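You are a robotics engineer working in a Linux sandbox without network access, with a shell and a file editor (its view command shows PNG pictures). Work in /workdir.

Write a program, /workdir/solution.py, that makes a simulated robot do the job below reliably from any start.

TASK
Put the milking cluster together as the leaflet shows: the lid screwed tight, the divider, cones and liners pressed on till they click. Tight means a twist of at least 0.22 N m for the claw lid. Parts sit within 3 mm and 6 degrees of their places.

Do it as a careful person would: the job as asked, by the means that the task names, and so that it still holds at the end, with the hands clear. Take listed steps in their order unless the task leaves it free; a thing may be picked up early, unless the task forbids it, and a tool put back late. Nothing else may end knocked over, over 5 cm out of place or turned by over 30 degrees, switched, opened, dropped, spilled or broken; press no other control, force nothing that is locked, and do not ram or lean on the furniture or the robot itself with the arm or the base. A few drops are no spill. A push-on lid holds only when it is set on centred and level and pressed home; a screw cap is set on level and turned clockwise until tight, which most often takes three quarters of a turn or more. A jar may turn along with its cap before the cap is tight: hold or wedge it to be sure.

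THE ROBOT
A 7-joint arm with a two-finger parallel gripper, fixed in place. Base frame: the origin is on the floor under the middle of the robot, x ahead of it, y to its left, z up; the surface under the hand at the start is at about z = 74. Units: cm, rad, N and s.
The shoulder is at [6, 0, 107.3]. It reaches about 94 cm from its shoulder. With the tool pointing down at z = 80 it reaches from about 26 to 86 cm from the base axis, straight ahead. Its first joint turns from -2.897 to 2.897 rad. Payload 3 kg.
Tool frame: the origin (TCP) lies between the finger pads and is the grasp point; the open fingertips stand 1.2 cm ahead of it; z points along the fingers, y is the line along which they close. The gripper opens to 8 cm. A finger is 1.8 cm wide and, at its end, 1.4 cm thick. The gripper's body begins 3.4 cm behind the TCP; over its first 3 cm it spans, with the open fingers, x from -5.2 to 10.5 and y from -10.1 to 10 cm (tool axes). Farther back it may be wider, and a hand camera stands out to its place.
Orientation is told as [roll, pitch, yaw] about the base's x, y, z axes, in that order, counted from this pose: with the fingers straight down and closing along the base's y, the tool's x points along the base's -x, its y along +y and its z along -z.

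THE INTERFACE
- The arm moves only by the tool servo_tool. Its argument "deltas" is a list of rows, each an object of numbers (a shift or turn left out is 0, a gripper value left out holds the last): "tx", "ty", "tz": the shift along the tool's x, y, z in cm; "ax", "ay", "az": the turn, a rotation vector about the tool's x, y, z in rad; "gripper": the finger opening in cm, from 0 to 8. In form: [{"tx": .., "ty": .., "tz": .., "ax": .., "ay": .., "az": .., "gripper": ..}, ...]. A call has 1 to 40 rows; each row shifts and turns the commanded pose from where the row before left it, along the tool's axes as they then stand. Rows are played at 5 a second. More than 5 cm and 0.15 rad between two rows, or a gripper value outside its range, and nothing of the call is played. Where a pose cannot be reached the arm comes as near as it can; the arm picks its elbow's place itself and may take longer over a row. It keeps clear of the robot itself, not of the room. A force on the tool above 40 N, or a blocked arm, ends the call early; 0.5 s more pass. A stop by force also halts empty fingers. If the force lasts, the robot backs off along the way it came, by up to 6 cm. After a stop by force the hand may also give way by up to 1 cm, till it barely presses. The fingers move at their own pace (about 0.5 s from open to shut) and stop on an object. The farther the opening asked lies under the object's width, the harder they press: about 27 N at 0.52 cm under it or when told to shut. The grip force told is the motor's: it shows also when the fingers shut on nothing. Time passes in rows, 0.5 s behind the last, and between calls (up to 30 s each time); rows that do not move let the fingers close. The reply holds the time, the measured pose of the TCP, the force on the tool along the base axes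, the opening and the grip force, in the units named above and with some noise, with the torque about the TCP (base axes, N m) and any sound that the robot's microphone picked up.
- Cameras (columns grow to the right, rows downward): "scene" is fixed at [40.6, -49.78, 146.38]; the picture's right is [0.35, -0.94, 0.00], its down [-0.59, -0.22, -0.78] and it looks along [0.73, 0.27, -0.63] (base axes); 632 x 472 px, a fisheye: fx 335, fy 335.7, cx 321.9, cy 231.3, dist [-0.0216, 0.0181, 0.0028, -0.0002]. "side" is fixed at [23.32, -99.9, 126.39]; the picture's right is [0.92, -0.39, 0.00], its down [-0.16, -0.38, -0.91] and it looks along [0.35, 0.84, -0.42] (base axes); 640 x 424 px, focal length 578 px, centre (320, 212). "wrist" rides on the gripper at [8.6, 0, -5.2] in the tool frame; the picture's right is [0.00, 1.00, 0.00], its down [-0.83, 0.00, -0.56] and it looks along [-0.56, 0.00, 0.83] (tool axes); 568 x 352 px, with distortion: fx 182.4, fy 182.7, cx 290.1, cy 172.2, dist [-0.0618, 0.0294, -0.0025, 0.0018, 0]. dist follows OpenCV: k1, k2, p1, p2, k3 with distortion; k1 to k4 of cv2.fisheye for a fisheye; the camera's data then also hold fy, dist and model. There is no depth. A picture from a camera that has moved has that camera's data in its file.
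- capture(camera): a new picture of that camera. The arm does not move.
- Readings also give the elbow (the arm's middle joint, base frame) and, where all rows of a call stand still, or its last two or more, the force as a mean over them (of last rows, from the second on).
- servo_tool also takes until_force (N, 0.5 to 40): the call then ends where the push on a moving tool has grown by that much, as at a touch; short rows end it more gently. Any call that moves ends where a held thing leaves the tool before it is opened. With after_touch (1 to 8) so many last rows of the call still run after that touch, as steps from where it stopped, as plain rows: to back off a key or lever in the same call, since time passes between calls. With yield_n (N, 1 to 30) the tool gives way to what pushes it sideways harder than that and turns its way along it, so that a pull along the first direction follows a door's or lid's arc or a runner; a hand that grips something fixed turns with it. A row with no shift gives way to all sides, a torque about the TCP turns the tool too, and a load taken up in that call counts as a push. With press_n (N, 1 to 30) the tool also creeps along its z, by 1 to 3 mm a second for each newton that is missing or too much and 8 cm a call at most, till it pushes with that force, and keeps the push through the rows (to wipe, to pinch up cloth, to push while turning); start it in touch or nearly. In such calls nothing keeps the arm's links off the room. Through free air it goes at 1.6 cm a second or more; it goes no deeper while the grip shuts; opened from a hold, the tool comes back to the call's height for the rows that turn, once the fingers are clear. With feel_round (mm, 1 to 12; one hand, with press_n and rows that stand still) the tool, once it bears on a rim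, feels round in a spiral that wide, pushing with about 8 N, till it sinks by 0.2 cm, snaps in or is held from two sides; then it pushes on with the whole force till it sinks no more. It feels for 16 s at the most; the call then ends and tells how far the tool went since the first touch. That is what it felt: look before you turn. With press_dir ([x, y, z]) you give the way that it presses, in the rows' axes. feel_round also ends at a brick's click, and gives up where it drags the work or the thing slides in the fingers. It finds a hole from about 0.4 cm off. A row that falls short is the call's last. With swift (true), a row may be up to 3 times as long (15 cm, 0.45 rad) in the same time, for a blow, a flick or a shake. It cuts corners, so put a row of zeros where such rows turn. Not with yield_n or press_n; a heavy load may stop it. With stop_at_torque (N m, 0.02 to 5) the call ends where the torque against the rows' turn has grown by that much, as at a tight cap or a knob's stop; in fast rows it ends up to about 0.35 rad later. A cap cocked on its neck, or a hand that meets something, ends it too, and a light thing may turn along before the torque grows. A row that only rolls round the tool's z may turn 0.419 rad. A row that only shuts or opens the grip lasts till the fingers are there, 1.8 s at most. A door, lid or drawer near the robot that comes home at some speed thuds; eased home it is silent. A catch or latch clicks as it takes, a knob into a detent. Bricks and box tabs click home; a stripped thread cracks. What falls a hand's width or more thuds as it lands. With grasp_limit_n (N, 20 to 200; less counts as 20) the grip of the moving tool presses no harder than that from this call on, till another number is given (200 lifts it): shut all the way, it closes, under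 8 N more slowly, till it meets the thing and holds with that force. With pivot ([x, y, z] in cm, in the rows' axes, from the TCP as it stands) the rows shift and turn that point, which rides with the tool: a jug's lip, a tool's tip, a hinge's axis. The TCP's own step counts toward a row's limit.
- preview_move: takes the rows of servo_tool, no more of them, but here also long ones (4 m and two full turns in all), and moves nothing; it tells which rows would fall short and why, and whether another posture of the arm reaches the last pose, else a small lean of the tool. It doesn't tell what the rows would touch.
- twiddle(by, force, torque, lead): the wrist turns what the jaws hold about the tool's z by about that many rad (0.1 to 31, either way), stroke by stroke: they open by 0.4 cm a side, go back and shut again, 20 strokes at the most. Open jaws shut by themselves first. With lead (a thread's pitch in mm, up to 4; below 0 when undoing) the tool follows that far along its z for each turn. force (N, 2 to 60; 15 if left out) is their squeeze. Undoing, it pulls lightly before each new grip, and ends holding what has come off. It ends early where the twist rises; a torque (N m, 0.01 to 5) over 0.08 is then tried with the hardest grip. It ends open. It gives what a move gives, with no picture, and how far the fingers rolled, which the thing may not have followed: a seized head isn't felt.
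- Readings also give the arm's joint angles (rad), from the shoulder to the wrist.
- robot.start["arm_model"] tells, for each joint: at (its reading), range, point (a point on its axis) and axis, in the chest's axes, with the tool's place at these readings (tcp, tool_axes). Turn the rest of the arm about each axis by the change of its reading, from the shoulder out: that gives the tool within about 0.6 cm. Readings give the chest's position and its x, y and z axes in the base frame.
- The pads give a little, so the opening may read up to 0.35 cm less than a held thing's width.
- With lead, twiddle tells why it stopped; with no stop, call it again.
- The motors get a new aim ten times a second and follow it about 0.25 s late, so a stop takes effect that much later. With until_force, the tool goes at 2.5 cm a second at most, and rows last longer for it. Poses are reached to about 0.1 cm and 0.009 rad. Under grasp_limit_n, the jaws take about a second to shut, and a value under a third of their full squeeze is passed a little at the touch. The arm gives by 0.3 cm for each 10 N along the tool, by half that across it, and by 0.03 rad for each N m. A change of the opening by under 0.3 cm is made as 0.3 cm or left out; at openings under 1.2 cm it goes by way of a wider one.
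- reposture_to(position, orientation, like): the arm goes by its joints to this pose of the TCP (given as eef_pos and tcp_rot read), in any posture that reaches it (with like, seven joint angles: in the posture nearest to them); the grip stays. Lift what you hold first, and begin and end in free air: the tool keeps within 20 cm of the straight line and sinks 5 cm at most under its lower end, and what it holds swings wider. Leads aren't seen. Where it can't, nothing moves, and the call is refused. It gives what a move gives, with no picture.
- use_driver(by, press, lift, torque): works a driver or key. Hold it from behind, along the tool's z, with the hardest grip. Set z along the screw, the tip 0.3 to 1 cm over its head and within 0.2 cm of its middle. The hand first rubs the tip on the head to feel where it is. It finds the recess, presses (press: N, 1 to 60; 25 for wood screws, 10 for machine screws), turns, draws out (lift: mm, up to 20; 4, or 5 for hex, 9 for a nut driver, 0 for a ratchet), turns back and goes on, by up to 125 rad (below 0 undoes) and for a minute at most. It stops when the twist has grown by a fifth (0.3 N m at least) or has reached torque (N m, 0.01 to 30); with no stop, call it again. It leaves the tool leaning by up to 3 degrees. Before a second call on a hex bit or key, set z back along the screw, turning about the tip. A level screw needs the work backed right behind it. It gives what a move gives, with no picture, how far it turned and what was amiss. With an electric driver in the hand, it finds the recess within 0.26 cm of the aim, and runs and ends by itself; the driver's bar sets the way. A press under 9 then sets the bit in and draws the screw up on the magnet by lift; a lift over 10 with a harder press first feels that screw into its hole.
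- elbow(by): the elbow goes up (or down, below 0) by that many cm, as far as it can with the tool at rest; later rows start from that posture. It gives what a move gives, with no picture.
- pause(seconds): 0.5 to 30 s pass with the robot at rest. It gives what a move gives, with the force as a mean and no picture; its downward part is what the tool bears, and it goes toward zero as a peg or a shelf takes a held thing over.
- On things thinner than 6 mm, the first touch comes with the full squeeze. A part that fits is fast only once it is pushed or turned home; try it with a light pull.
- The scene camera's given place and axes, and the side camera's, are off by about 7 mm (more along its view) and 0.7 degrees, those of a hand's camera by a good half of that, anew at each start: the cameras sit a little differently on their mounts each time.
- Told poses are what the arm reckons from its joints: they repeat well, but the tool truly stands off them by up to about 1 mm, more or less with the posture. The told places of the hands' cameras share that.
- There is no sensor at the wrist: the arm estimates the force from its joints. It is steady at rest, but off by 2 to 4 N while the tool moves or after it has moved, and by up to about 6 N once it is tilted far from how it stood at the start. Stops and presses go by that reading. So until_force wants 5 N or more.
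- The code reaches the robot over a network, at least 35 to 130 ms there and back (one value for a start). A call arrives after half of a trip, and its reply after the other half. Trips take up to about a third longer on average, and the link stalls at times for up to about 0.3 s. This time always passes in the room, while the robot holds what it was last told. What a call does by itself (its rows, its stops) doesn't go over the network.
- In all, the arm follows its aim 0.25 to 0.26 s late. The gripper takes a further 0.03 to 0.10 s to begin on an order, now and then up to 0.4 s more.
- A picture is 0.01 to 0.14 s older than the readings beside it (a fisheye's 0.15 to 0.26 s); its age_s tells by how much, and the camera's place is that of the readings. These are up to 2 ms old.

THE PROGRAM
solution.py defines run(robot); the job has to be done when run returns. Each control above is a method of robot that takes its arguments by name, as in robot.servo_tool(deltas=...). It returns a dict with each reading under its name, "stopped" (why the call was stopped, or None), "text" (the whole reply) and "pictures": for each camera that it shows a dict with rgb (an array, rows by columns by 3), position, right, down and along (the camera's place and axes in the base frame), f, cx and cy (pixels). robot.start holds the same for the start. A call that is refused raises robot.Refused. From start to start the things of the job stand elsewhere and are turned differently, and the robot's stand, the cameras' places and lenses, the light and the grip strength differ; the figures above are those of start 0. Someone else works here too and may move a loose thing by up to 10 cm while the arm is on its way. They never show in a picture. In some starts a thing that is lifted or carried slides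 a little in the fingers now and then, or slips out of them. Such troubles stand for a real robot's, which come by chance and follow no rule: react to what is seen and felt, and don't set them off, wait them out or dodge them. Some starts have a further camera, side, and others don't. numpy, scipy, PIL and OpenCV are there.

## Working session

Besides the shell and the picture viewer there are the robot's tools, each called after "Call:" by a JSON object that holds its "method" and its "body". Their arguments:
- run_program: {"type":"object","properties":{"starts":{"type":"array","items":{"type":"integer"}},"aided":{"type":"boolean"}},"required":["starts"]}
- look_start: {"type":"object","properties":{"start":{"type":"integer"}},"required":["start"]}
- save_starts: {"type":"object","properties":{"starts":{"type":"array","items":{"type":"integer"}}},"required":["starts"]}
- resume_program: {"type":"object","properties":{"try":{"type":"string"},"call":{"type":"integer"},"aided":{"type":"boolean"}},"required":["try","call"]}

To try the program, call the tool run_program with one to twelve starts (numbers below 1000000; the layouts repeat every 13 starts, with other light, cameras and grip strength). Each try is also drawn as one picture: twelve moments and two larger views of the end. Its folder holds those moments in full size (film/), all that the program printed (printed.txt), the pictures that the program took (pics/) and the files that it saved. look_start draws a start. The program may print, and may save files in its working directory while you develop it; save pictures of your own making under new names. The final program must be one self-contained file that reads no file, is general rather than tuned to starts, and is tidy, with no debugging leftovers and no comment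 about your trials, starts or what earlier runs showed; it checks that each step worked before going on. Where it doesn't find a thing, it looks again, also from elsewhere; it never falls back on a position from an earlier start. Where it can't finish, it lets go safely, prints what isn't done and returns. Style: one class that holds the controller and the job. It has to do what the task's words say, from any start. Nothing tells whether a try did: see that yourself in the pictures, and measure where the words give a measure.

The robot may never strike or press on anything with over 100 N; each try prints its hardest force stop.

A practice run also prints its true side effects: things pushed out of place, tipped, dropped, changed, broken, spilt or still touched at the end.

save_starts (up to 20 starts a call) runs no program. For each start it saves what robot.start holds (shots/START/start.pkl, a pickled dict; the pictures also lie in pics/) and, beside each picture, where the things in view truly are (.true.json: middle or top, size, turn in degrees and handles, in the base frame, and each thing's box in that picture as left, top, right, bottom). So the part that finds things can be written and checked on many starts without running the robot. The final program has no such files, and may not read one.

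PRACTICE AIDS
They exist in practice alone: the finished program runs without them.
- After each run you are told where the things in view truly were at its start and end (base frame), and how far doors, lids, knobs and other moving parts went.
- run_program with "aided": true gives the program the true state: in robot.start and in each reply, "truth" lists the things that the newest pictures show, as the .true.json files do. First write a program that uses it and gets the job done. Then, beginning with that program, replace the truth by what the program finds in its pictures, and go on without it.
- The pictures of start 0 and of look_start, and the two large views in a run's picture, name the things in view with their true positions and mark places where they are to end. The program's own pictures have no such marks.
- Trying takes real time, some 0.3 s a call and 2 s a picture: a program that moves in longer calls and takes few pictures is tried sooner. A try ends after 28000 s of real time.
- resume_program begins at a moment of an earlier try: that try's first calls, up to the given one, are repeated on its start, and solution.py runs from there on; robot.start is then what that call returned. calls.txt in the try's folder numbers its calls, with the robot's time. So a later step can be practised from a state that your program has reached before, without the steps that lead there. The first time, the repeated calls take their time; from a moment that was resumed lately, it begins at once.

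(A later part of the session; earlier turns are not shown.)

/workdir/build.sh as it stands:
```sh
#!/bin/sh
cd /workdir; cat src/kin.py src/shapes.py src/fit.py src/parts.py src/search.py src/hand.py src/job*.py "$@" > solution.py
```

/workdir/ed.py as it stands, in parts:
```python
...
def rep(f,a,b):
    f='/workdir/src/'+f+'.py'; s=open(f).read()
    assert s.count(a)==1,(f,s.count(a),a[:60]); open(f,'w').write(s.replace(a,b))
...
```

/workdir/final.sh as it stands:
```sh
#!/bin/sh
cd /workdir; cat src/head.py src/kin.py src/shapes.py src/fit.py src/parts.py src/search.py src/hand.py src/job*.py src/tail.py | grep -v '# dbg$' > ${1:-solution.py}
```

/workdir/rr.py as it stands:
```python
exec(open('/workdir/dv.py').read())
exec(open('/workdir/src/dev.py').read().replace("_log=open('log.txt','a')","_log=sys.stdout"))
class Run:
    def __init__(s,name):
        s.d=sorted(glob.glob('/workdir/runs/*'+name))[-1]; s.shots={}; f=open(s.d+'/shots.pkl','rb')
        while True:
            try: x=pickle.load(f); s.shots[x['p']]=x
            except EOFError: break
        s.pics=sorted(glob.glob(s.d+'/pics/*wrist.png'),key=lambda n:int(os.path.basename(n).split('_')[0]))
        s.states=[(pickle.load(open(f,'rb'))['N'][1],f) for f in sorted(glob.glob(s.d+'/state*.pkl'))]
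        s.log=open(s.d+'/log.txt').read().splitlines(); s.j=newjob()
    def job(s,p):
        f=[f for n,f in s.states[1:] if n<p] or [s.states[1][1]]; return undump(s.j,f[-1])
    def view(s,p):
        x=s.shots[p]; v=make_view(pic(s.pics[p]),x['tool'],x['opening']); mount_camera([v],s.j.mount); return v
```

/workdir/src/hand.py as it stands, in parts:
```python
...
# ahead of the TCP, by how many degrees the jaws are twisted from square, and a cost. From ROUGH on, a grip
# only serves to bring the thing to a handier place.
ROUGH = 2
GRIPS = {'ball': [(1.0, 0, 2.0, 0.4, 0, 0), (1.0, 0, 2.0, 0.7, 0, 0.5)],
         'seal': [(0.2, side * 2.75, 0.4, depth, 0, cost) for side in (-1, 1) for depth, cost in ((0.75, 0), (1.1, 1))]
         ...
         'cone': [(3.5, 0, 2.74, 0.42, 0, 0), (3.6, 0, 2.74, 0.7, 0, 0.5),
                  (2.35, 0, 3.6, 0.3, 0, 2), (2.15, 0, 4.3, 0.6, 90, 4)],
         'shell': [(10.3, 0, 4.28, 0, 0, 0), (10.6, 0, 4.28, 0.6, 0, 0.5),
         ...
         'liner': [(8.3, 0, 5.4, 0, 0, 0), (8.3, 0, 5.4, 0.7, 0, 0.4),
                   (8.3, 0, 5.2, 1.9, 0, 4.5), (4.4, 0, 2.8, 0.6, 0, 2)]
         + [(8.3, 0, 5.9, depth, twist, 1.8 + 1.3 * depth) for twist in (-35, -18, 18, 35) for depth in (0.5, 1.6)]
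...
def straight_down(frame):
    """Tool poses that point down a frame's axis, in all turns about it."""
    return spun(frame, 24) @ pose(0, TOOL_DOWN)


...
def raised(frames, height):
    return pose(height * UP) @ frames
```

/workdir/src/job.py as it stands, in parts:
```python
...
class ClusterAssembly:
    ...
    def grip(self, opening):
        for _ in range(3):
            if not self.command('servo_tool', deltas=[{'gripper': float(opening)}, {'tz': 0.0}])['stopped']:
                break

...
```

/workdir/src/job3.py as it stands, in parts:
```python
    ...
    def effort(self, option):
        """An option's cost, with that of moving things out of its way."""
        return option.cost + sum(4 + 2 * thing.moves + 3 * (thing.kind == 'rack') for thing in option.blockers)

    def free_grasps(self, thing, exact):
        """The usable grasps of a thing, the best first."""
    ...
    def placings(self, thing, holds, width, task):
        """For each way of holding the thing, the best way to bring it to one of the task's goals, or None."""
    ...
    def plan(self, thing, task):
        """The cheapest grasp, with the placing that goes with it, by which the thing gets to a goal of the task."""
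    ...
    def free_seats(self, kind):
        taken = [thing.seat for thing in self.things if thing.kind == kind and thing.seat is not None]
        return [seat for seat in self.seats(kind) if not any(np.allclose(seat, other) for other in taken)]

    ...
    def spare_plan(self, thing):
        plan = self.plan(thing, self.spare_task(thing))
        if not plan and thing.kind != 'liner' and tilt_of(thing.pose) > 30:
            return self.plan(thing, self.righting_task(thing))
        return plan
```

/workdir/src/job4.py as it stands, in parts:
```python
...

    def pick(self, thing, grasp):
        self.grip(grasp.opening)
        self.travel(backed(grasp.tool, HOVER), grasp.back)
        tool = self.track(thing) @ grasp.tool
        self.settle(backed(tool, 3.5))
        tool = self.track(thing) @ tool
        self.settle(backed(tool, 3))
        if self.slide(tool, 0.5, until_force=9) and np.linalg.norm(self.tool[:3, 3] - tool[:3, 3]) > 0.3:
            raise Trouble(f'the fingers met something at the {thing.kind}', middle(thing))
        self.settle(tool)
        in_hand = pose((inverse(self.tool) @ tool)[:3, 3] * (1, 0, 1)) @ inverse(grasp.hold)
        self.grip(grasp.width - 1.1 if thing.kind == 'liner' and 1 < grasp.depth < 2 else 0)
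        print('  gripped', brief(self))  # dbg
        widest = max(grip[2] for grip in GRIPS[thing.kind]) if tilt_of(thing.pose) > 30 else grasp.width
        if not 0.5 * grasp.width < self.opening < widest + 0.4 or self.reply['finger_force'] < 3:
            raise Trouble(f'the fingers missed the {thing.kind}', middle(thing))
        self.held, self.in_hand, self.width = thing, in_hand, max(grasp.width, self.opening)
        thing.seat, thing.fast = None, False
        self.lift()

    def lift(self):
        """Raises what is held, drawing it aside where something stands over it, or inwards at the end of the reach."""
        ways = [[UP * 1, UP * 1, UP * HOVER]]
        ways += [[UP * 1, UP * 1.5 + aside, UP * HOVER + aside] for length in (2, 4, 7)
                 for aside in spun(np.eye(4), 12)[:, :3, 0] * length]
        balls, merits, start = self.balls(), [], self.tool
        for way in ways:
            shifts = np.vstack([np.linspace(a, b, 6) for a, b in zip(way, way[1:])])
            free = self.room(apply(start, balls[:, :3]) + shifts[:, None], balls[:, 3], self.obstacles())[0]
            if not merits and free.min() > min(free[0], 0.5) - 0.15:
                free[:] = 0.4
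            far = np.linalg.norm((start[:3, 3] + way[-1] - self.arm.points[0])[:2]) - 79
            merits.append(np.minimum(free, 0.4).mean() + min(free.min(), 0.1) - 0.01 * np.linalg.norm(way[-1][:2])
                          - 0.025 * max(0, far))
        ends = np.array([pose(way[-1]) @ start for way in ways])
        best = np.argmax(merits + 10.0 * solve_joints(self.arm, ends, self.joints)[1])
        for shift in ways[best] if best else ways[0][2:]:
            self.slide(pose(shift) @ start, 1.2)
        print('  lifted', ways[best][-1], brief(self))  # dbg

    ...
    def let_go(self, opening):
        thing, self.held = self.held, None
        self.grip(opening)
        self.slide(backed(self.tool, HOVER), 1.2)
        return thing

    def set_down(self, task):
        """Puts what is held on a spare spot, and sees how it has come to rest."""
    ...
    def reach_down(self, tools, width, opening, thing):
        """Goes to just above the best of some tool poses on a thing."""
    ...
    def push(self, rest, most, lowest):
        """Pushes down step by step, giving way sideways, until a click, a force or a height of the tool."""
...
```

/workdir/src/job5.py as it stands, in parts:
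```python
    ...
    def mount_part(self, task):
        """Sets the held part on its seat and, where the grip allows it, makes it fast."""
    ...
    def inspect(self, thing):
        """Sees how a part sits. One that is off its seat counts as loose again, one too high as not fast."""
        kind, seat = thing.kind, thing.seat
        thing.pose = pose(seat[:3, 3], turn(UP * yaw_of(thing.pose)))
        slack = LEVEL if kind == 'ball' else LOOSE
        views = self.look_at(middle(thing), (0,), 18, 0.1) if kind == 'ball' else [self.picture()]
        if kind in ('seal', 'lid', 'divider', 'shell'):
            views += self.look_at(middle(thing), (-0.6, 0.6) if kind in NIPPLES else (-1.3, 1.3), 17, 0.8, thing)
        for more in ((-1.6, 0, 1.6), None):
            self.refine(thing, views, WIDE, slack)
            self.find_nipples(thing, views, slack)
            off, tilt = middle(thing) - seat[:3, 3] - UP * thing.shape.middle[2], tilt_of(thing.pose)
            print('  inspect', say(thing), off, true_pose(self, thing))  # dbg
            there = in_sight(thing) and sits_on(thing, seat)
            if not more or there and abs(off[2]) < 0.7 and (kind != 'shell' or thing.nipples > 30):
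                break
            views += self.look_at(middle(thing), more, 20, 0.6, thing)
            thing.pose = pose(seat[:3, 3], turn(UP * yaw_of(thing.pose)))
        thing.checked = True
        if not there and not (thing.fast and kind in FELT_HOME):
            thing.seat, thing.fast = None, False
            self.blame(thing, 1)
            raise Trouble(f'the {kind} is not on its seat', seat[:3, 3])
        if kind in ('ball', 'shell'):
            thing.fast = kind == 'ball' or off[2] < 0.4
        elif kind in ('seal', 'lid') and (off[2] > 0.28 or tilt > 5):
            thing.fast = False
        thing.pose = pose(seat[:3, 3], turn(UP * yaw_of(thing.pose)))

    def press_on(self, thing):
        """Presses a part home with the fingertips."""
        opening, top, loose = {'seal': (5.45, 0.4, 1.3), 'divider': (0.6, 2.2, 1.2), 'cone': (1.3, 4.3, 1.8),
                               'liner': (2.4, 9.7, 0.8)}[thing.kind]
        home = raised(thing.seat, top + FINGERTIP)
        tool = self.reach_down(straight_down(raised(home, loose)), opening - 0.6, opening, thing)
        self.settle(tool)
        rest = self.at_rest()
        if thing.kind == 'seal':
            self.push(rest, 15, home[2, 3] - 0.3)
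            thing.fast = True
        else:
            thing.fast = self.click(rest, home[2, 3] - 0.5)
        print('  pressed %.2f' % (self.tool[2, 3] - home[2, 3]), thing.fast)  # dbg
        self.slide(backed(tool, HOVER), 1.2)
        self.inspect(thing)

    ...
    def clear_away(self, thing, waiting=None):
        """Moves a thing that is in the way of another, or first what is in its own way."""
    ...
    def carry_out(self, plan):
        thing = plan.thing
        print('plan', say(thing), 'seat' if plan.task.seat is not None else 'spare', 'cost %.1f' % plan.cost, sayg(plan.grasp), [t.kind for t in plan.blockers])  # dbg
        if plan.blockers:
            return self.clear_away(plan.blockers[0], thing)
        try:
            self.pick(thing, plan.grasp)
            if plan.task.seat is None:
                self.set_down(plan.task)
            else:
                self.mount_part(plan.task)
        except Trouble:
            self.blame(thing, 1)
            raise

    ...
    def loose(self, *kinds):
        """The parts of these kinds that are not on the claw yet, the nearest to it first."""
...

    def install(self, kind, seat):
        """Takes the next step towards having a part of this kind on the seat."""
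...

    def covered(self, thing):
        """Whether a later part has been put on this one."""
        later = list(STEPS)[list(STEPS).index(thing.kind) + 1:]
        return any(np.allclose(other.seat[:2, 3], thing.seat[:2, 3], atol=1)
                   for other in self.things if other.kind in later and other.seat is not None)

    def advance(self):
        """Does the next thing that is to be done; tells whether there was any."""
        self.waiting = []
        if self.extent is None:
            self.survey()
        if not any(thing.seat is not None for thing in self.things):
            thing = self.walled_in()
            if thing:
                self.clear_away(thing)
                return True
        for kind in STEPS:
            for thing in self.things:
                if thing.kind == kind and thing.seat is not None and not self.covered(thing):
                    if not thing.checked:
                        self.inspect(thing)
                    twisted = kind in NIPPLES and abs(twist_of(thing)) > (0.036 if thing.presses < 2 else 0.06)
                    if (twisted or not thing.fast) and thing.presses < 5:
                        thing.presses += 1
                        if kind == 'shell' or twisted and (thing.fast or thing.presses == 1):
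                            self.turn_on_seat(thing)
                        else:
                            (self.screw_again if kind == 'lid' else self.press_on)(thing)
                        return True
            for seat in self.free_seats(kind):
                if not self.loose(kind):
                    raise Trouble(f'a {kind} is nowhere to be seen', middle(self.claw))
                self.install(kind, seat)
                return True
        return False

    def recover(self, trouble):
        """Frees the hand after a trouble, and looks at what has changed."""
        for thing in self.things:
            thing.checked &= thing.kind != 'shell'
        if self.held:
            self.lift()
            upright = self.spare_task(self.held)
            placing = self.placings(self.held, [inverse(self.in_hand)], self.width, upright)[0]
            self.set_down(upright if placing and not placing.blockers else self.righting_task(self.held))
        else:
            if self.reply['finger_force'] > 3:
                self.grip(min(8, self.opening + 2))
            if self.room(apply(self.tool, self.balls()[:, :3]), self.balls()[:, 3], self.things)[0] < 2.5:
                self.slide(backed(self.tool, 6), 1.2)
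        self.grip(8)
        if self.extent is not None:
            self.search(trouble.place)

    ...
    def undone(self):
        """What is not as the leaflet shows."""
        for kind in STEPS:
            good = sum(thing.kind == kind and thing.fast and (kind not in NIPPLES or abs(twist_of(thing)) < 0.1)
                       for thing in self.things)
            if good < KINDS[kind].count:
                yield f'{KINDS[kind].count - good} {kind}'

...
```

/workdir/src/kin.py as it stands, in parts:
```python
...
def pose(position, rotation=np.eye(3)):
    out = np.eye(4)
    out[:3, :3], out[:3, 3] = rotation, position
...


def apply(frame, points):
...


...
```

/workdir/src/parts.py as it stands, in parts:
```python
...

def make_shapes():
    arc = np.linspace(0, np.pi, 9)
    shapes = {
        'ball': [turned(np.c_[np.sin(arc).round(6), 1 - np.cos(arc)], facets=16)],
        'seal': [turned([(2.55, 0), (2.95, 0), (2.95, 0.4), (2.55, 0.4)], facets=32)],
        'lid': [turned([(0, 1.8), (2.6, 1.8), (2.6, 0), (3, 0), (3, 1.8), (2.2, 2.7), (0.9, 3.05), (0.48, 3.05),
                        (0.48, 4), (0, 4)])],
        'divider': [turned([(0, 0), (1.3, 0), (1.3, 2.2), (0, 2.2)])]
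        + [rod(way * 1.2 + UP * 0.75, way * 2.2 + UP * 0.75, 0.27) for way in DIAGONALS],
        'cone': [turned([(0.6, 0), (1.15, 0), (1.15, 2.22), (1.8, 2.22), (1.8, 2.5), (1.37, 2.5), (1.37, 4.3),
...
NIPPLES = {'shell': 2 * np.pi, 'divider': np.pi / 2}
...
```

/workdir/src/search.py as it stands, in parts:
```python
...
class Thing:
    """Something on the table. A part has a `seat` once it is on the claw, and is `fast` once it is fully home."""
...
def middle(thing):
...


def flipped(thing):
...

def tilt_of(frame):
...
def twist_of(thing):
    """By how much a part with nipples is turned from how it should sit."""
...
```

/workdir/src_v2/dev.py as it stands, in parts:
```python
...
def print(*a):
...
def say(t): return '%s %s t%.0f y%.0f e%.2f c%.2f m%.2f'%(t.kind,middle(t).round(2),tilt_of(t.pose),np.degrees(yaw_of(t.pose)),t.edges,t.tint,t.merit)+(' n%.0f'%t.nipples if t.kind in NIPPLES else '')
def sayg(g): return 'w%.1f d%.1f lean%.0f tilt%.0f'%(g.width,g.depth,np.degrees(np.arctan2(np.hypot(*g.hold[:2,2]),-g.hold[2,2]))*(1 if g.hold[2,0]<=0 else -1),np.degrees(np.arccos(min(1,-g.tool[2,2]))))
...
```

```bash
cd /workdir && cat > t9.py <<'EOF'
exec(open('/workdir/rr.py').read())
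R=Run(sys.argv[1])
for p in map(int,sys.argv[2:]):
    j=R.job(p); j.waiting=[]; j.dismissed=[]
    print('p',p,'seated',[(t.kind,(t.seat[:2,3]-j.claw.pose[:2,3]).round()) for t in j.things if t.seat is not None and t.kind in('shell','liner')])
    for thing in j.loose('shell','liner'):
        d=np.linalg.norm(middle(thing)-middle(j.claw))
        if d>40: continue
        now=j.free_grasps(thing,False)
        kind='shell' if j.free_seats('shell') else 'liner'
        out=[]
        for seat in j.free_seats(kind):
            j.things.append(Thing(kind,j.shapes[kind],seat,seat))
            later=j.free_grasps(thing,False); j.things.pop()
            out.append(((seat[:2,3]-j.claw.pose[:2,3]).round().tolist(), later and (round(min(g.cost for g in later),1),round(j.effort(later[0]),1),later[0].width,later[0].depth)))
        print('  ',thing.kind,middle(thing).round(1),'d %.0f'%d,now and (round(min(g.cost for g in now),1),round(j.effort(now[0]),1),now[0].width,now[0].depth),out)
EOF
./build.sh src/dev.py; time python t9.py 032_start52 20 64 86 101 133 138 143 150 2>&1 | cut -c1-260; sed -n 352,363p runs/032_start52/log.txt | cut -c1-200
```

```text
p 20 seated []
   shell [ 64.3 -27.1  79.9] d 19 (np.float64(0.1), np.float64(0.1), 4.28, 0) [([6.0, 6.0], (np.float64(0.1), np.float64(0.1), 4.28, 0)), ([6.0, -6.0], (np.float64(0.1), np.float64(0.1), 4.28, 0)), ([-6.0, 6.0], (np.float64(0.1), np.float64(0.1), 4.28, 0)), ([
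   liner [ 51.8 -23.9  76.1] d 22 (np.float64(0.1), np.float64(0.3), 5.4, 0) [([6.0, 6.0], (np.float64(0.1), np.float64(0.3), 5.4, 0)), ([6.0, -6.0], (np.float64(0.1), np.float64(0.3), 5.4, 0)), ([-6.0, 6.0], (np.float64(0.1), np.float64(0.3), 5.4, 0)), ([-6.0
   shell [ 64.6 -39.3  79.9] d 31 (np.float64(0.1), np.float64(0.1), 4.28, 0) [([6.0, 6.0], (np.float64(0.1), np.float64(0.1), 4.28, 0)), ([6.0, -6.0], (np.float64(0.1), np.float64(0.1), 4.28, 0)), ([-6.0, 6.0], (np.float64(0.1), np.float64(0.1), 4.28, 0)), ([
   liner [ 88.4 -33.4  76.1] d 33 (np.float64(4.1), np.float64(12.2), 2.7, 3.15) [([6.0, 6.0], (np.float64(4.1), np.float64(12.2), 2.7, 3.15)), ([6.0, -6.0], (np.float64(4.8), np.float64(16.1), 3.45, 3.15)), ([-6.0, 6.0], (np.float64(4.1), np.float64(12.2), 2.
   liner [ 51.4 -40.4  76.1] d 36 (np.float64(0.1), np.float64(0.2), 5.4, 0) [([6.0, 6.0], (np.float64(0.1), np.float64(0.2), 5.4, 0)), ([6.0, -6.0], (np.float64(0.1), np.float64(0.2), 5.4, 0)), ([-6.0, 6.0], (np.float64(0.1), np.float64(0.2), 5.4, 0)), ([-6.0
   shell [ 87.5 -41.3  79.9] d 39 (np.float64(1.5), np.float64(1.9), 4.28, 0.6) [([6.0, 6.0], (np.float64(1.5), np.float64(1.9), 4.28, 0.6)), ([6.0, -6.0], (np.float64(1.5), np.float64(1.9), 4.28, 0.6)), ([-6.0, 6.0], (np.float64(1.5), np.float64(1.9), 4.28, 0
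p 64 seated []
   shell [ 64.3 -27.1  79.9] d 19 (np.float64(0.1), np.float64(0.1), 4.28, 0) [([6.0, 6.0], (np.float64(0.1), np.float64(0.1), 4.28, 0)), ([6.0, -6.0], (np.float64(0.1), np.float64(0.1), 4.28, 0)), ([-6.0, 6.0], (np.float64(0.1), np.float64(0.1), 4.28, 0)), ([
   liner [ 51.8 -23.9  76.1] d 22 (np.float64(0.1), np.float64(0.3), 5.4, 0) [([6.0, 6.0], (np.float64(0.1), np.float64(0.3), 5.4, 0)), ([6.0, -6.0], (np.float64(0.1), np.float64(0.3), 5.4, 0)), ([-6.0, 6.0], (np.float64(0.1), np.float64(0.3), 5.4, 0)), ([-6.0
   shell [ 64.6 -39.3  79.9] d 31 (np.float64(0.1), np.float64(0.1), 4.28, 0) [([6.0, 6.0], (np.float64(0.1), np.float64(0.1), 4.28, 0)), ([6.0, -6.0], (np.float64(0.1), np.float64(0.1), 4.28, 0)), ([-6.0, 6.0], (np.float64(0.1), np.float64(0.1), 4.28, 0)), ([
   liner [ 88.4 -33.4  76.1] d 33 (np.float64(4.1), np.float64(12.2), 2.7, 3.15) [([6.0, 6.0], (np.float64(4.1), np.float64(12.2), 2.7, 3.15)), ([6.0, -6.0], (np.float64(4.8), np.float64(16.1), 3.45, 3.15)), ([-6.0, 6.0], (np.float64(4.1), np.float64(12.2), 2.
   liner [ 51.4 -40.4  76.1] d 36 (np.float64(0.1), np.float64(0.2), 5.4, 0) [([6.0, 6.0], (np.float64(0.1), np.float64(0.2), 5.4, 0)), ([6.0, -6.0], (np.float64(0.1), np.float64(0.2), 5.4, 0)), ([-6.0, 6.0], (np.float64(0.1), np.float64(0.2), 5.4, 0)), ([-6.0
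   shell [ 87.5 -41.3  79.9] d 39 (np.float64(1.5), np.float64(1.9), 4.28, 0.6) [([6.0, 6.0], (np.float64(1.5), np.float64(1.9), 4.28, 0.6)), ([6.0, -6.0], (np.float64(1.5), np.float64(1.9), 4.28, 0.6)), ([-6.0, 6.0], (np.float64(1.5), np.float64(1.9), 4.28, 0
p 86 seated [('shell', array([6., 6.]))]
   liner [ 51.8 -23.9  76.1] d 22 (np.float64(0.1), np.float64(0.1), 5.4, 0) [([6.0, -6.0], (np.float64(0.1), np.float64(0.1), 5.4, 0)), ([-6.0, 6.0], (np.float64(0.1), np.float64(0.1), 5.4, 0)), ([-6.0, -6.0], (np.float64(0.1), np.float64(0.1), 5.4, 0))]
   shell [ 64.6 -39.3  79.9] d 31 (np.float64(0.1), np.float64(0.1), 4.28, 0) [([6.0, -6.0], (np.float64(0.1), np.float64(0.1), 4.28, 0)), ([-6.0, 6.0], (np.float64(0.1), np.float64(0.1), 4.28, 0)), ([-6.0, -6.0], (np.float64(0.1), np.float64(0.1), 4.28, 0))]
   liner [ 88.4 -33.4  76.1] d 33 (np.float64(3.6), np.float64(11.1), 2.7, 3.15) [([6.0, -6.0], (np.float64(4.8), np.float64(12.1), 3.45, 3.15)), ([-6.0, 6.0], (np.float64(3.6), np.float64(11.1), 2.7, 3.15)), ([-6.0, -6.0], (np.float64(4.9), np.float64(13.4), 
   liner [ 51.4 -40.4  76.1] d 36 (np.float64(0.1), np.float64(0.2), 5.4, 0) [([6.0, -6.0], (np.float64(0.1), np.float64(0.2), 5.4, 0)), ([-6.0, 6.0], (np.float64(0.1), np.float64(0.2), 5.4, 0)), ([-6.0, -6.0], (np.float64(0.1), np.float64(0.2), 5.4, 0))]
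   shell [ 87.5 -41.3  79.9] d 39 (np.float64(1.4), np.float64(1.6), 4.28, 0.6) [([6.0, -6.0], (np.float64(1.4), np.float64(1.6), 4.28, 0.6)), ([-6.0, 6.0], (np.float64(1.4), np.float64(1.6), 4.28, 0.6)), ([-6.0, -6.0], (np.float64(1.5), np.float64(2.6), 4.28,
p 101 seated [('shell', array([6., 6.])), ('shell', array([ 6., -6.]))]
   liner [ 51.8 -23.9  76.1] d 22 (np.float64(0.1), np.float64(0.1), 5.4, 0) [([-6.0, 6.0], (np.float64(0.1), np.float64(0.1), 5.4, 0)), ([-6.0, -6.0], (np.float64(0.1), np.float64(0.1), 5.4, 0))]
   liner [ 88.4 -33.4  76.1] d 33 (np.float64(4.8), np.float64(12.1), 3.45, 3.15) [([-6.0, 6.0], (np.float64(4.8), np.float64(12.1), 3.45, 3.15)), ([-6.0, -6.0], (np.float64(5.5), np.float64(16.5), 5.9, 1.6))]
   liner [ 51.4 -40.4  76.1] d 36 (np.float64(0.1), np.float64(0.1), 5.4, 0) [([-6.0, 6.0], (np.float64(0.1), np.float64(0.1), 5.4, 0)), ([-6.0, -6.0], (np.float64(0.1), np.float64(0.1), 5.4, 0))]
   shell [ 87.5 -41.3  79.9] d 39 (np.float64(1.2), np.float64(1.6), 4.28, 0.6) [([-6.0, 6.0], (np.float64(1.2), np.float64(1.6), 4.28, 0.6)), ([-6.0, -6.0], (np.float64(1.5), np.float64(2.6), 4.28, 0.6))]
p 133 seated [('shell', array([6., 6.])), ('shell', array([ 6., -6.])), ('shell', array([-6., -6.])), ('shell', array([-6.,  6.]))]
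   liner [ 51.8 -23.9  76.1] d 22 (np.float64(0.1), np.float64(0.1), 5.4, 0) [([6.0, 6.0], (np.float64(0.1), np.float64(0.1), 5.4, 0)), ([6.0, -6.0], (np.float64(0.1), np.float64(0.1), 5.4, 0)), ([-6.0, 6.0], (np.float64(0.1), np.float64(0.1), 5.4, 0)), ([-6.0
   liner [ 88.4 -33.4  76.1] d 33 (np.float64(5.5), np.float64(12.5), 5.9, 1.6) [([6.0, 6.0], (np.float64(5.5), np.float64(12.5), 5.9, 1.6)), ([6.0, -6.0], (np.float64(5.8), np.float64(12.8), 5.9, 1.6)), ([-6.0, 6.0], (np.float64(5.5), np.float64(12.5), 5.9, 1
   liner [ 51.4 -40.4  76.1] d 36 (np.float64(0.1), np.float64(0.1), 5.4, 0) [([6.0, 6.0], (np.float64(0.1), np.float64(0.1), 5.4, 0)), ([6.0, -6.0], (np.float64(0.1), np.float64(0.1), 5.4, 0)), ([-6.0, 6.0], (np.float64(0.1), np.float64(0.1), 5.4, 0)), ([-6.0
p 138 seated [('shell', array([6., 6.])), ('shell', array([ 6., -6.])), ('shell', array([-6., -6.])), ('shell', array([-6.,  6.])), ('liner', array([6., 6.]))]
   liner [ 88.4 -33.4  76.1] d 33 (np.float64(5.5), np.float64(12.5), 5.9, 1.6) [([6.0, -6.0], (np.float64(5.8), np.float64(12.8), 5.9, 1.6)), ([-6.0, 6.0], (np.float64(5.5), np.float64(12.5), 5.9, 1.6)), ([-6.0, -6.0], (np.float64(7.2), np.float64(14.2), 5.9,
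   liner [ 51.4 -40.4  76.1] d 36 (np.float64(0.1), np.float64(0.1), 5.4, 0) [([6.0, -6.0], (np.float64(0.1), np.float64(0.1), 5.4, 0)), ([-6.0, 6.0], (np.float64(0.1), np.float64(0.1), 5.4, 0)), ([-6.0, -6.0], (np.float64(0.1), np.float64(0.1), 5.4, 0))]
p 143 seated [('shell', array([6., 6.])), ('shell', array([ 6., -6.])), ('shell', array([-6., -6.])), ('shell', array([-6.,  6.])), ('liner', array([6., 6.])), ('liner', array([ 6., -6.]))]
   liner [ 88.4 -33.4  76.1] d 33 (np.float64(5.7), np.float64(12.7), 5.9, 1.6) [([-6.0, 6.0], (np.float64(5.7), np.float64(12.7), 5.9, 1.6)), ([-6.0, -6.0], (np.float64(7.2), np.float64(14.2), 5.9, 1.6))]
p 150 seated [('shell', array([6., 6.])), ('shell', array([ 6., -6.])), ('shell', array([-6., -6.])), ('shell', array([-6.,  6.])), ('liner', array([6., 6.])), ('liner', array([ 6., -6.])), ('liner', array([-6.,  6.]))]
   liner [ 88.4 -33.4  76.1] d 33 (np.float64(5.7), np.float64(12.7), 5.9, 1.6) [([-6.0, -6.0], (np.float64(7.2), np.float64(14.2), 5.9, 1.6))]
1636 c1252 p146   pressed 0.09 True
1639 c1255 p147   inspect liner [60.54 -1.51 90.01] t2 y30 e0.85 c0.97 m1.22 [-0.1   0.18 -0.14] | true-est [ 0.06 -0.09  0.19] tilt 0 yaw 75
1639 c1255 p147 plan liner [ 88.44 -33.43  76.13] t77 y-106 e0.78 c0.91 m1.13 spare cost 8.9 w5.9 d1.6 lean-72 tilt39 ['rack']
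1639 c1255 p147 clear rack [ 78.06 -37.63  77.98] t0 y-0 e0.62 c0.62 m0.80
1639 c1255 p147 rack [ 78.06 -37.63  74.  ] [ 63.06 -37.62  74.  ]
1656 c1264 p147   gripped p [78.0, -37.64, 82.11] F [-8.1, 1.6, 2.2] g 7.0/34.1  
1666 c1267 p147   slid p [62.92, -37.6, 82.13] F [-0.6, -0.3, -13.7] g 7.0/33.8  
1688 c1284 p150 plan liner [ 88.47 -33.3   76.13] t77 y-106 e0.82 c0.91 m1.13 spare cost 8.9 w5.9 d1.6 lean-72 tilt39 []
1696 c1289 p151   track liner [ 88.44 -33.28  76.13] t77 y-108 e0.67 c0.96 m1.13 shift 0.04 turn -1.6 | true-est [-0.04 -0.02  0.07] tilt 79 yaw 29
1702 c1295 p152   track liner [ 88.44 -33.27  76.13] t77 y-107 e0.65 c0.99 m1.13 shift 0.01 turn 0.6 | true-est [-0.04 -0.03  0.07] tilt 79 yaw 29
1714 c1305 p152   gripped p [86.47, -36.43, 78.14] F [-0.6, 1.3, 1.6] g 4.93/4.8  
1716 c1306 p152   lifted [0. 0. 8.] p [86.47, -36.47, 86.15] F [-0.4, 1.3, 1.0] g 4.91/3.9  
real	4m11.834s
user	4m9.188s
sys	0m1.373s
```

```bash
cd /workdir && cp -r src src_v3 && python - <<'EOF'
from ed import *
# inverted cone
rep('hand',"""                  (2.35, 0, 3.6, 0.3, 0, 2), (2.15, 0, 4.3, 0.6, 90, 4)],""",
"""                  (2.35, 0, 3.6, 0.3, 0, 2), (0.8, 0, 2.3, 0.42, 0, 2), (2.15, 0, 4.3, 0.6, 90, 4)],""")
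rep('job4',"""    def pick(self, thing, grasp):
""","""    def pick(self, thing, grasp):
        \"\"\"Takes a thing up, unless the grip shows it to be the other way round than it seemed.\"\"\"
""")
rep('job4',"""        self.grip(grasp.width - 1.1 if thing.kind == 'liner' and 1 < grasp.depth < 2 else 0)
""","""        self.grip(grasp.width - 1.1 if (thing.kind, grasp.depth) == ('liner', SHALLOW) else 0)
""")
rep('hand',"""(8.3, 0, 5.2, 1.9, 0, 4.5)""","""(8.3, 0, 5.2, SHALLOW, 0, 4.5)""")
rep('hand',"""# only serves to bring the thing to a handier place.
ROUGH = 2
""","""# only serves to bring the thing to a handier place. A SHALLOW grip has to be soft, or it squeezes the thing out.
ROUGH, SHALLOW = 2, 1.9
""")
rep('job4',"""        self.held, self.in_hand, self.width = thing, in_hand, max(grasp.width, self.opening)
""","""        if thing.kind == 'cone' and cone_part(self.opening + 0.1) * cone_part(grasp.width) < 0:
            print('  FLIPPED')  # dbg
            thing.pose, thing.failures = flipped(thing), 0
            self.let_go(grasp.opening)
            return
        self.held, self.in_hand, self.width = thing, in_hand, max(grasp.width, self.opening)
""")
rep('parts',"""def make_shapes():
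""","""def cone_part(width):
    \"\"\"Which part of a cone is this wide: -1 for its foot, 1 for its top, 0 for neither.\"\"\"
    return int(2.58 < width < 2.9) - int(2.2 < width < 2.52)


def make_shapes():
""")
rep('job5',"""            if plan.task.seat is None:
                self.set_down(plan.task)
            else:
                self.mount_part(plan.task)
""","""            if self.held:
                (self.set_down if plan.task.seat is None else self.mount_part)(plan.task)
""")
# lift
rep('job4',"""            if not merits and free.min() > min(free[0], 0.5) - 0.15:
                free[:] = 0.4
""","""            if not merits and free.min() > min(free[0], 0.5) - 0.15 and free[-1] > 1:
                free[:] = 1.5
""")
rep('job4',"""            merits.append(np.minimum(free, 0.4).mean() + min(free.min(), 0.1) - 0.01 * np.linalg.norm(way[-1][:2])
                          - 0.025 * max(0, far))
""","""            merits.append(np.minimum(free, 0.4).mean() + min(free.min(), 0.1) + 0.3 * min(free[-1], 1.5)
                          - 0.01 * np.linalg.norm(way[-1][:2]) - 0.025 * max(0, far))
""")
rep('job5',"""    def covered(self, thing):
""","""    def cut_off(self, kind, seat):
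        \"\"\"A liner beyond the claw that will be still more awkward to take once a tall part stands on this seat.\"\"\"
        for thing in self.loose('liner') if kind in ('shell', 'liner') else ():
            if middle(thing)[0] > middle(self.claw)[0] and not thing.moves and not thing.failures:
                self.things.append(Thing(kind, self.shapes[kind], seat, seat))
                later = min((grasp.cost for grasp in self.free_grasps(thing, False)), default=np.inf)
                self.things.pop()
                if later > 4.5 and any(grasp.cost < later - 0.6 for grasp in self.free_grasps(thing, False)):
                    return thing

    def covered(self, thing):
""")
rep('job5',"""                self.install(kind, seat)
                return True
""","""                thing = self.cut_off(kind, seat)
                if thing:
                    self.clear_away(thing)
                else:
                    self.install(kind, seat)
                return True
""")
# seal
rep('job5',"""        tool = self.reach_down(straight_down(raised(home, loose)), opening - 0.6, opening, thing)
""","""        tools = straight_down(raised(home, loose))
        if thing.kind == 'seal':  # each press bears on another part of the ring
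            tools = tools[np.arange(len(tools)) // 4 % 3 == thing.presses % 3]
        tool = self.reach_down(tools, opening - 0.6, opening, thing)
""")
rep('job5',"""            self.push(rest, 15, home[2, 3] - 0.3)
""","""            self.push(rest, min(10 + 5 * thing.presses, 30), home[2, 3] - 0.3)
""")
rep('job5',"""            good = sum(thing.kind == kind and thing.fast and (kind not in NIPPLES or abs(twist_of(thing)) < 0.1)
                       for thing in self.things)
""","""            good = sum(thing.fast and (kind not in NIPPLES or abs(twist_of(thing)) < 0.1)
                       for thing in self.things if thing.kind == kind)
""")
rep('job5',"""        elif kind in ('seal', 'lid') and (off[2] > 0.28 or tilt > 5):
            thing.fast = False
""","""        elif kind in ('seal', 'lid') and (off[2] > 0.28 or tilt > 5):
            thing.fast = False
        for seal in self.things if kind == 'lid' else ():  # the lid only gets home on a seal that is home
            seal.fast |= seal.kind == 'seal' and thing.fast
""")
EOF
grep -h "gripped" runs/03[0-2]*/log.txt | grep -o "g 2\.[0-9]*" | sort | uniq -c | tr '\n' ' '; cat src/drop.py; cat src/dev.py | cut -c1-200
```

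```text
      1 g 2.26       1 g 2.31       1 g 2.34       1 g 2.42       1 g 2.44       3 g 2.45      11 g 2.46       2 g 2.47       3 g 2.48       1 g 2.49       2 g 2.52       2 g 2.53       2 g 2.56       7 g 2.57       9 g 2.58       7 g 2.59      17 g 2.6       3 g 2.61      14 g 2.62       1 g 2.63      18 g 2.64       4 g 2.65       2 g 2.66 _bring=Logged.bring; _DROPS=[None]
def bring(s,task):
    if _DROPS[0] is None:
        rng=s.rng=np.random.default_rng(int(s.reply['time_s']*10)); _DROPS[0]=list(rng.choice(['ball','seal','lid','divider']+['cone','shell','liner']*2,4,replace=False)); print('DROPS',_DROPS)
    k=s.held.kind; rng=s.rng
    if task.seat is not None and k in _DROPS[0] and (KINDS[k].count==1 or rng.random()<.5 or len(s.free_seats(k))==1):
        _DROPS[0].remove(k); u=rng.random(); pl=s.placings(s.held,[inverse(s.in_hand)],s.width,task)[0]
        if pl and u>.2:
            way=[s.joints,*s.route(pl.above)]; x=min(1,(u-.2)/.65)*(len(way)-1); i=min(int(x),len(way)-2)
            for q in way[1:i+1]: s.hop(q)
            s.hop(way[i]+(x-i)*(way[i+1]-way[i]))
        print('DROP',k,'u %.2f'%u,s.tool[:3,3]); s.grip(8)
    return _bring(s,task)
Logged.bring=bring

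import pickle, time, traceback
_log=open('log.txt','a'); _J=[None]; _N=[0,0]
def print(*a):
    _log.write(('%4d c%d p%d '%(_J[0].reply['time_s'],_N[0],_N[1]) if _J[0] else '')+' '.join(str(x) for x in a)+'\n'); _log.flush()
np.set_printoptions(precision=2,suppress=True,linewidth=200)
def say(t): return '%s %s t%.0f y%.0f e%.2f c%.2f m%.2f'%(t.kind,middle(t).round(2),tilt_of(t.pose),np.degrees(yaw_of(t.pose)),t.edges,t.tint,t.merit)+(' n%.0f'%t.nipples if t.kind in NIPPLES else '')
def sayg(g): return 'w%.1f d%.1f lean%.0f tilt%.0f'%(g.width,g.depth,np.degrees(np.arctan2(np.hypot(*g.hold[:2,2]),-g.hold[2,2]))*(1 if g.hold[2,0]<=0 else -1),np.degrees(np.arccos(min(1,-g.tool[2,2])
def _near(j,t):
    T=[q for q in getattr(j.robot,'last_truth',None) or [] if q['name'].endswith(t.kind)]
    return min(T,key=lambda q:np.linalg.norm(np.array(q['centre'])-middle(t)),default=None)
def true_pose(j,t):
    q=_near(j,t)
    if not q: return ''
    c=apply(t.pose,t.shape.middle if t.kind=='shell' else UP*t.shape.middle[2])
    return '| true-est %s tilt %d yaw %d'%((np.array(q['centre'])-c).round(2),q['tilt'],q['yaw'])
def true_hold(j): return true_pose(j,j.held) if j.held else ''
def brief(j): o=j.reply; return 'p %s F %s g %s/%s %s %s'%(o['eef_pos'],o['wrist_force'],o['opening'],o['finger_force'],(o['stopped'] or '')[:70],o.get('heard',''))
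def goto(j,T):
    q,ok=solve_joints(j.arm,T[None]); assert ok[0],'no ik'; j.travel(T,q[0])
class Spy:
    def __init__(s,r): s.r=r; s.start=r.start; s.Refused=r.Refused; s.last_truth=None
    def __getattr__(s,n):
        def call(**k):
            _N[0]+=1; o=getattr(s.r,n)(**k); _N[1]+=n=='capture'
            if 'truth' in o: s.last_truth=o['truth']
            if n=='capture' and _J[0]:
                j=_J[0]; pickle.dump(dict(p=_N[1],truth=o.get('truth'),opening=j.opening,tool=j.tool,in_hand=j.in_hand,width=j.width,held=j.held and j.held.kind),open('shots.pkl','ab'))
            if o.get('heard') not in (None,'snap'): print('  HEARD',o['heard'])
            if 'limit' in (o.get('stopped') or ''): print('  STOP',n,o['stopped'].split('limit')[1][:9],o['eef_pos'],[f.name for f in traceback.extract_stack()][-7:-3])
            for key in o:
                if 'reach' in key: print('  REACH',str(o[key])[:120])
            return o
        return call
def dump(j,f):
    pickle.dump(dict(things=[{k:v for k,v in vars(t).items() if k!='shape'} for t in j.things],mount=j.mount,table_colour=j.table_colour,extent=j.extent,rack_home=j.rack_home,N=list(_N)),open(f,'wb'))
def undump(j,f):
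    d=pickle.load(open(f,'rb')); j.things=[]
    for v in d.pop('things'): t=Thing(v['kind'],j.shapes[v['kind']],v['pose']); vars(t).update(v); j.things.append(t)
    _N[:]=d.pop('N'); vars(j).update(d); j.claw=j.things[0]; return j
class Logged(ClusterAssembly):
    def advance(s):
        dump(s,'state%04d.pkl'%_N[0]); return ClusterAssembly.advance(s)
def run(robot):
    if 'arm_model' not in robot.start: robot.start['arm_model']=None
    j=Logged(Spy(robot)); _J[0]=j
    try: j.run()
    except Exception: print(traceback.format_exc())
```

```bash
cd /workdir && python - <<'EOF'
from ed import *
rep('job4',"cone_part(self.opening + 0.1)","cone_part(self.opening)")
rep('parts',"int(2.58 < width < 2.9) - int(2.2 < width < 2.52)","int(2.48 < width < 2.8) - int(2.1 < width < 2.43)")
EOF
./build.sh src/dev.py && ./final.sh v/final.py && python lint.py v/final.py | grep -v shadow; grep -n "FLIP\|TROUBLE\|plan cone\|confirm cone" runs/032_start58/log.txt | cut -c1-200 | head -20
```

```text
unread fields {None}
89: 569 c386 p54 TROUBLE the fingers missed the divider [73.82 29.07 75.1 ] p [73.8, 29.1, 76.4] F [0.1, 0.9, -0.4] g 3.12/39.9   
117: 728 c518 p69 plan cone [77.57 16.39 76.15] t0 y0 e0.82 c0.82 m1.19 seat cost 0.1 w2.7 d0.4 lean0 tilt0 []
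139: 777 c562 p73 plan cone [65.05 21.23 76.15] t0 y-0 e0.87 c1.00 m1.27 seat cost 0.0 w2.7 d0.4 lean0 tilt0 []
143: 793 c575 p75 TROUBLE the cone slipped out [65.04 21.21 74.  ] p [65.04, 21.21, 85.73] F [-0.5, -0.8, 0.9] g 0.0/30.6 stopped in row 7: the held thing left the tool; the commanded pose is   
148: 829 c600 p80   confirm cone [63.22 14.35 76.6 ] t180 y-171 e0.64 c0.81 m0.79  [(0, 0.77), (0, 0.78), (75, 0.58), (105, 0.56), (180, 0.79)]
149: 829 c600 p80 plan cone [56.9  18.99 76.15] t0 y-0 e0.85 c1.00 m1.22 seat cost 0.1 w2.7 d0.4 lean-8 tilt8 []
171: 890 c652 p84 plan cone [55.78 27.25 76.15] t0 y-0 e0.82 c0.86 m1.11 seat cost 0.1 w2.7 d0.4 lean0 tilt0 []
193: 945 c699 p88 TROUBLE no cone can be taken [63.22 14.35 76.6 ] p [60.51, 13.31, 89.66] F [-0.2, 0.2, 0.0] g 3.77/0.0   
194: 971 c722 p93   confirm cone [63.16 14.34 76.6 ] t0 y2 e0.60 c0.76 m0.79  [(180, 0.77), (0, 0.79), (75, 0.64), (105, 0.61), (180, 0.77)]
195: 971 c722 p93 plan cone [63.16 14.34 76.6 ] t0 y2 e0.60 c0.76 m0.79 spare cost 5.8 w2.7 d0.7 lean-24 tilt24 []
203:1039 c780 p103   confirm cone [52.12 27.04 76.15] t0 y8 e0.64 c0.76 m0.80 | true-est [ 0.08  0.06 -0.05] tilt 180 yaw -46 [(0, 0.78), (0, 0.8), (75, 0.51), (105, 0.5), (180, 0.79)]
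204:1039 c780 p103 plan cone [52.12 27.04 76.15] t0 y8 e0.64 c0.76 m0.80 seat cost 0.2 w2.7 d0.4 lean0 tilt0 []
```

```bash
cd /workdir && cat > t10.py <<'EOF'
exec(open('/workdir/rr.py').read())
import time
R=Run('032_start58')
for p in (87,105):
    j=R.job(p); j.waiting=[]; j.dismissed=[]
    for t in j.loose('cone')[-1:] if p>100 else j.loose('cone'):
        if p>100: t.pose=flipped(t)
        print(say(t))
        if tilt_of(t.pose)>100:
            t0=time.time(); g=j.free_grasps(t,False); print(len(g),[(sayg(x),round(x.cost,1)) for x in g[:5]],time.time()-t0)
            pl=j.spare_plan(t); print(pl and (pl.cost,sayg(pl.grasp),pl.blockers),time.time()-t0)
            if pl:
                P=j.placings(t,[pl.grasp.hold],pl.grasp.width,pl.task)[0]
                print('goal tilt',tilt_of(P.goal),'low',apply(P.goal,t.shape.points)[:,2].min()-74,'tool tilt',180-tilt_of(P.tool))
EOF
python t10.py 2>&1 | cut -c1-300
```

```text
cone [63.22 14.35 76.6 ] t180 y-171 e0.64 c0.81 m0.79
30 [('w2.3 d0.4 lean-160 tilt20', np.float64(2.5)), ('w2.3 d0.4 lean-168 tilt12', np.float64(2.5)), ('w2.3 d0.4 lean-160 tilt20', np.float64(2.6)), ('w2.3 d0.4 lean160 tilt20', np.float64(2.7)), ('w2.3 d0.4 lean160 tilt20', np.float64(2.7))] 0.424241304397583
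(np.float64(23.3018570883957), 'w2.3 d0.4 lean-152 tilt28', []) 4.970761775970459
goal tilt 104.29686500614716 low 1.2260336024318121 tool tilt 50.0501100970356
cone [55.78 27.25 76.15] t0 y-0 e0.82 c0.86 m1.11
cone [52.12 27.04 76.15] t180 y-173 e0.64 c0.76 m0.80
1380 [('w3.6 d0.3 lean176 tilt4', np.float64(2.1)), ('w3.6 d0.3 lean176 tilt4', np.float64(2.1)), ('w3.6 d0.3 lean-176 tilt4', np.float64(2.1)), ('w3.6 d0.3 lean-176 tilt4', np.float64(2.2)), ('w3.6 d0.3 lean-168 tilt12', np.float64(2.2))] 1.4493062496185303
(np.float64(20.772929347851303), 'w2.3 d0.4 lean-152 tilt28', []) 15.749042749404907
goal tilt 101.86619292605296 low 0.15000000000000568 tool tilt 50.133807073947025
```

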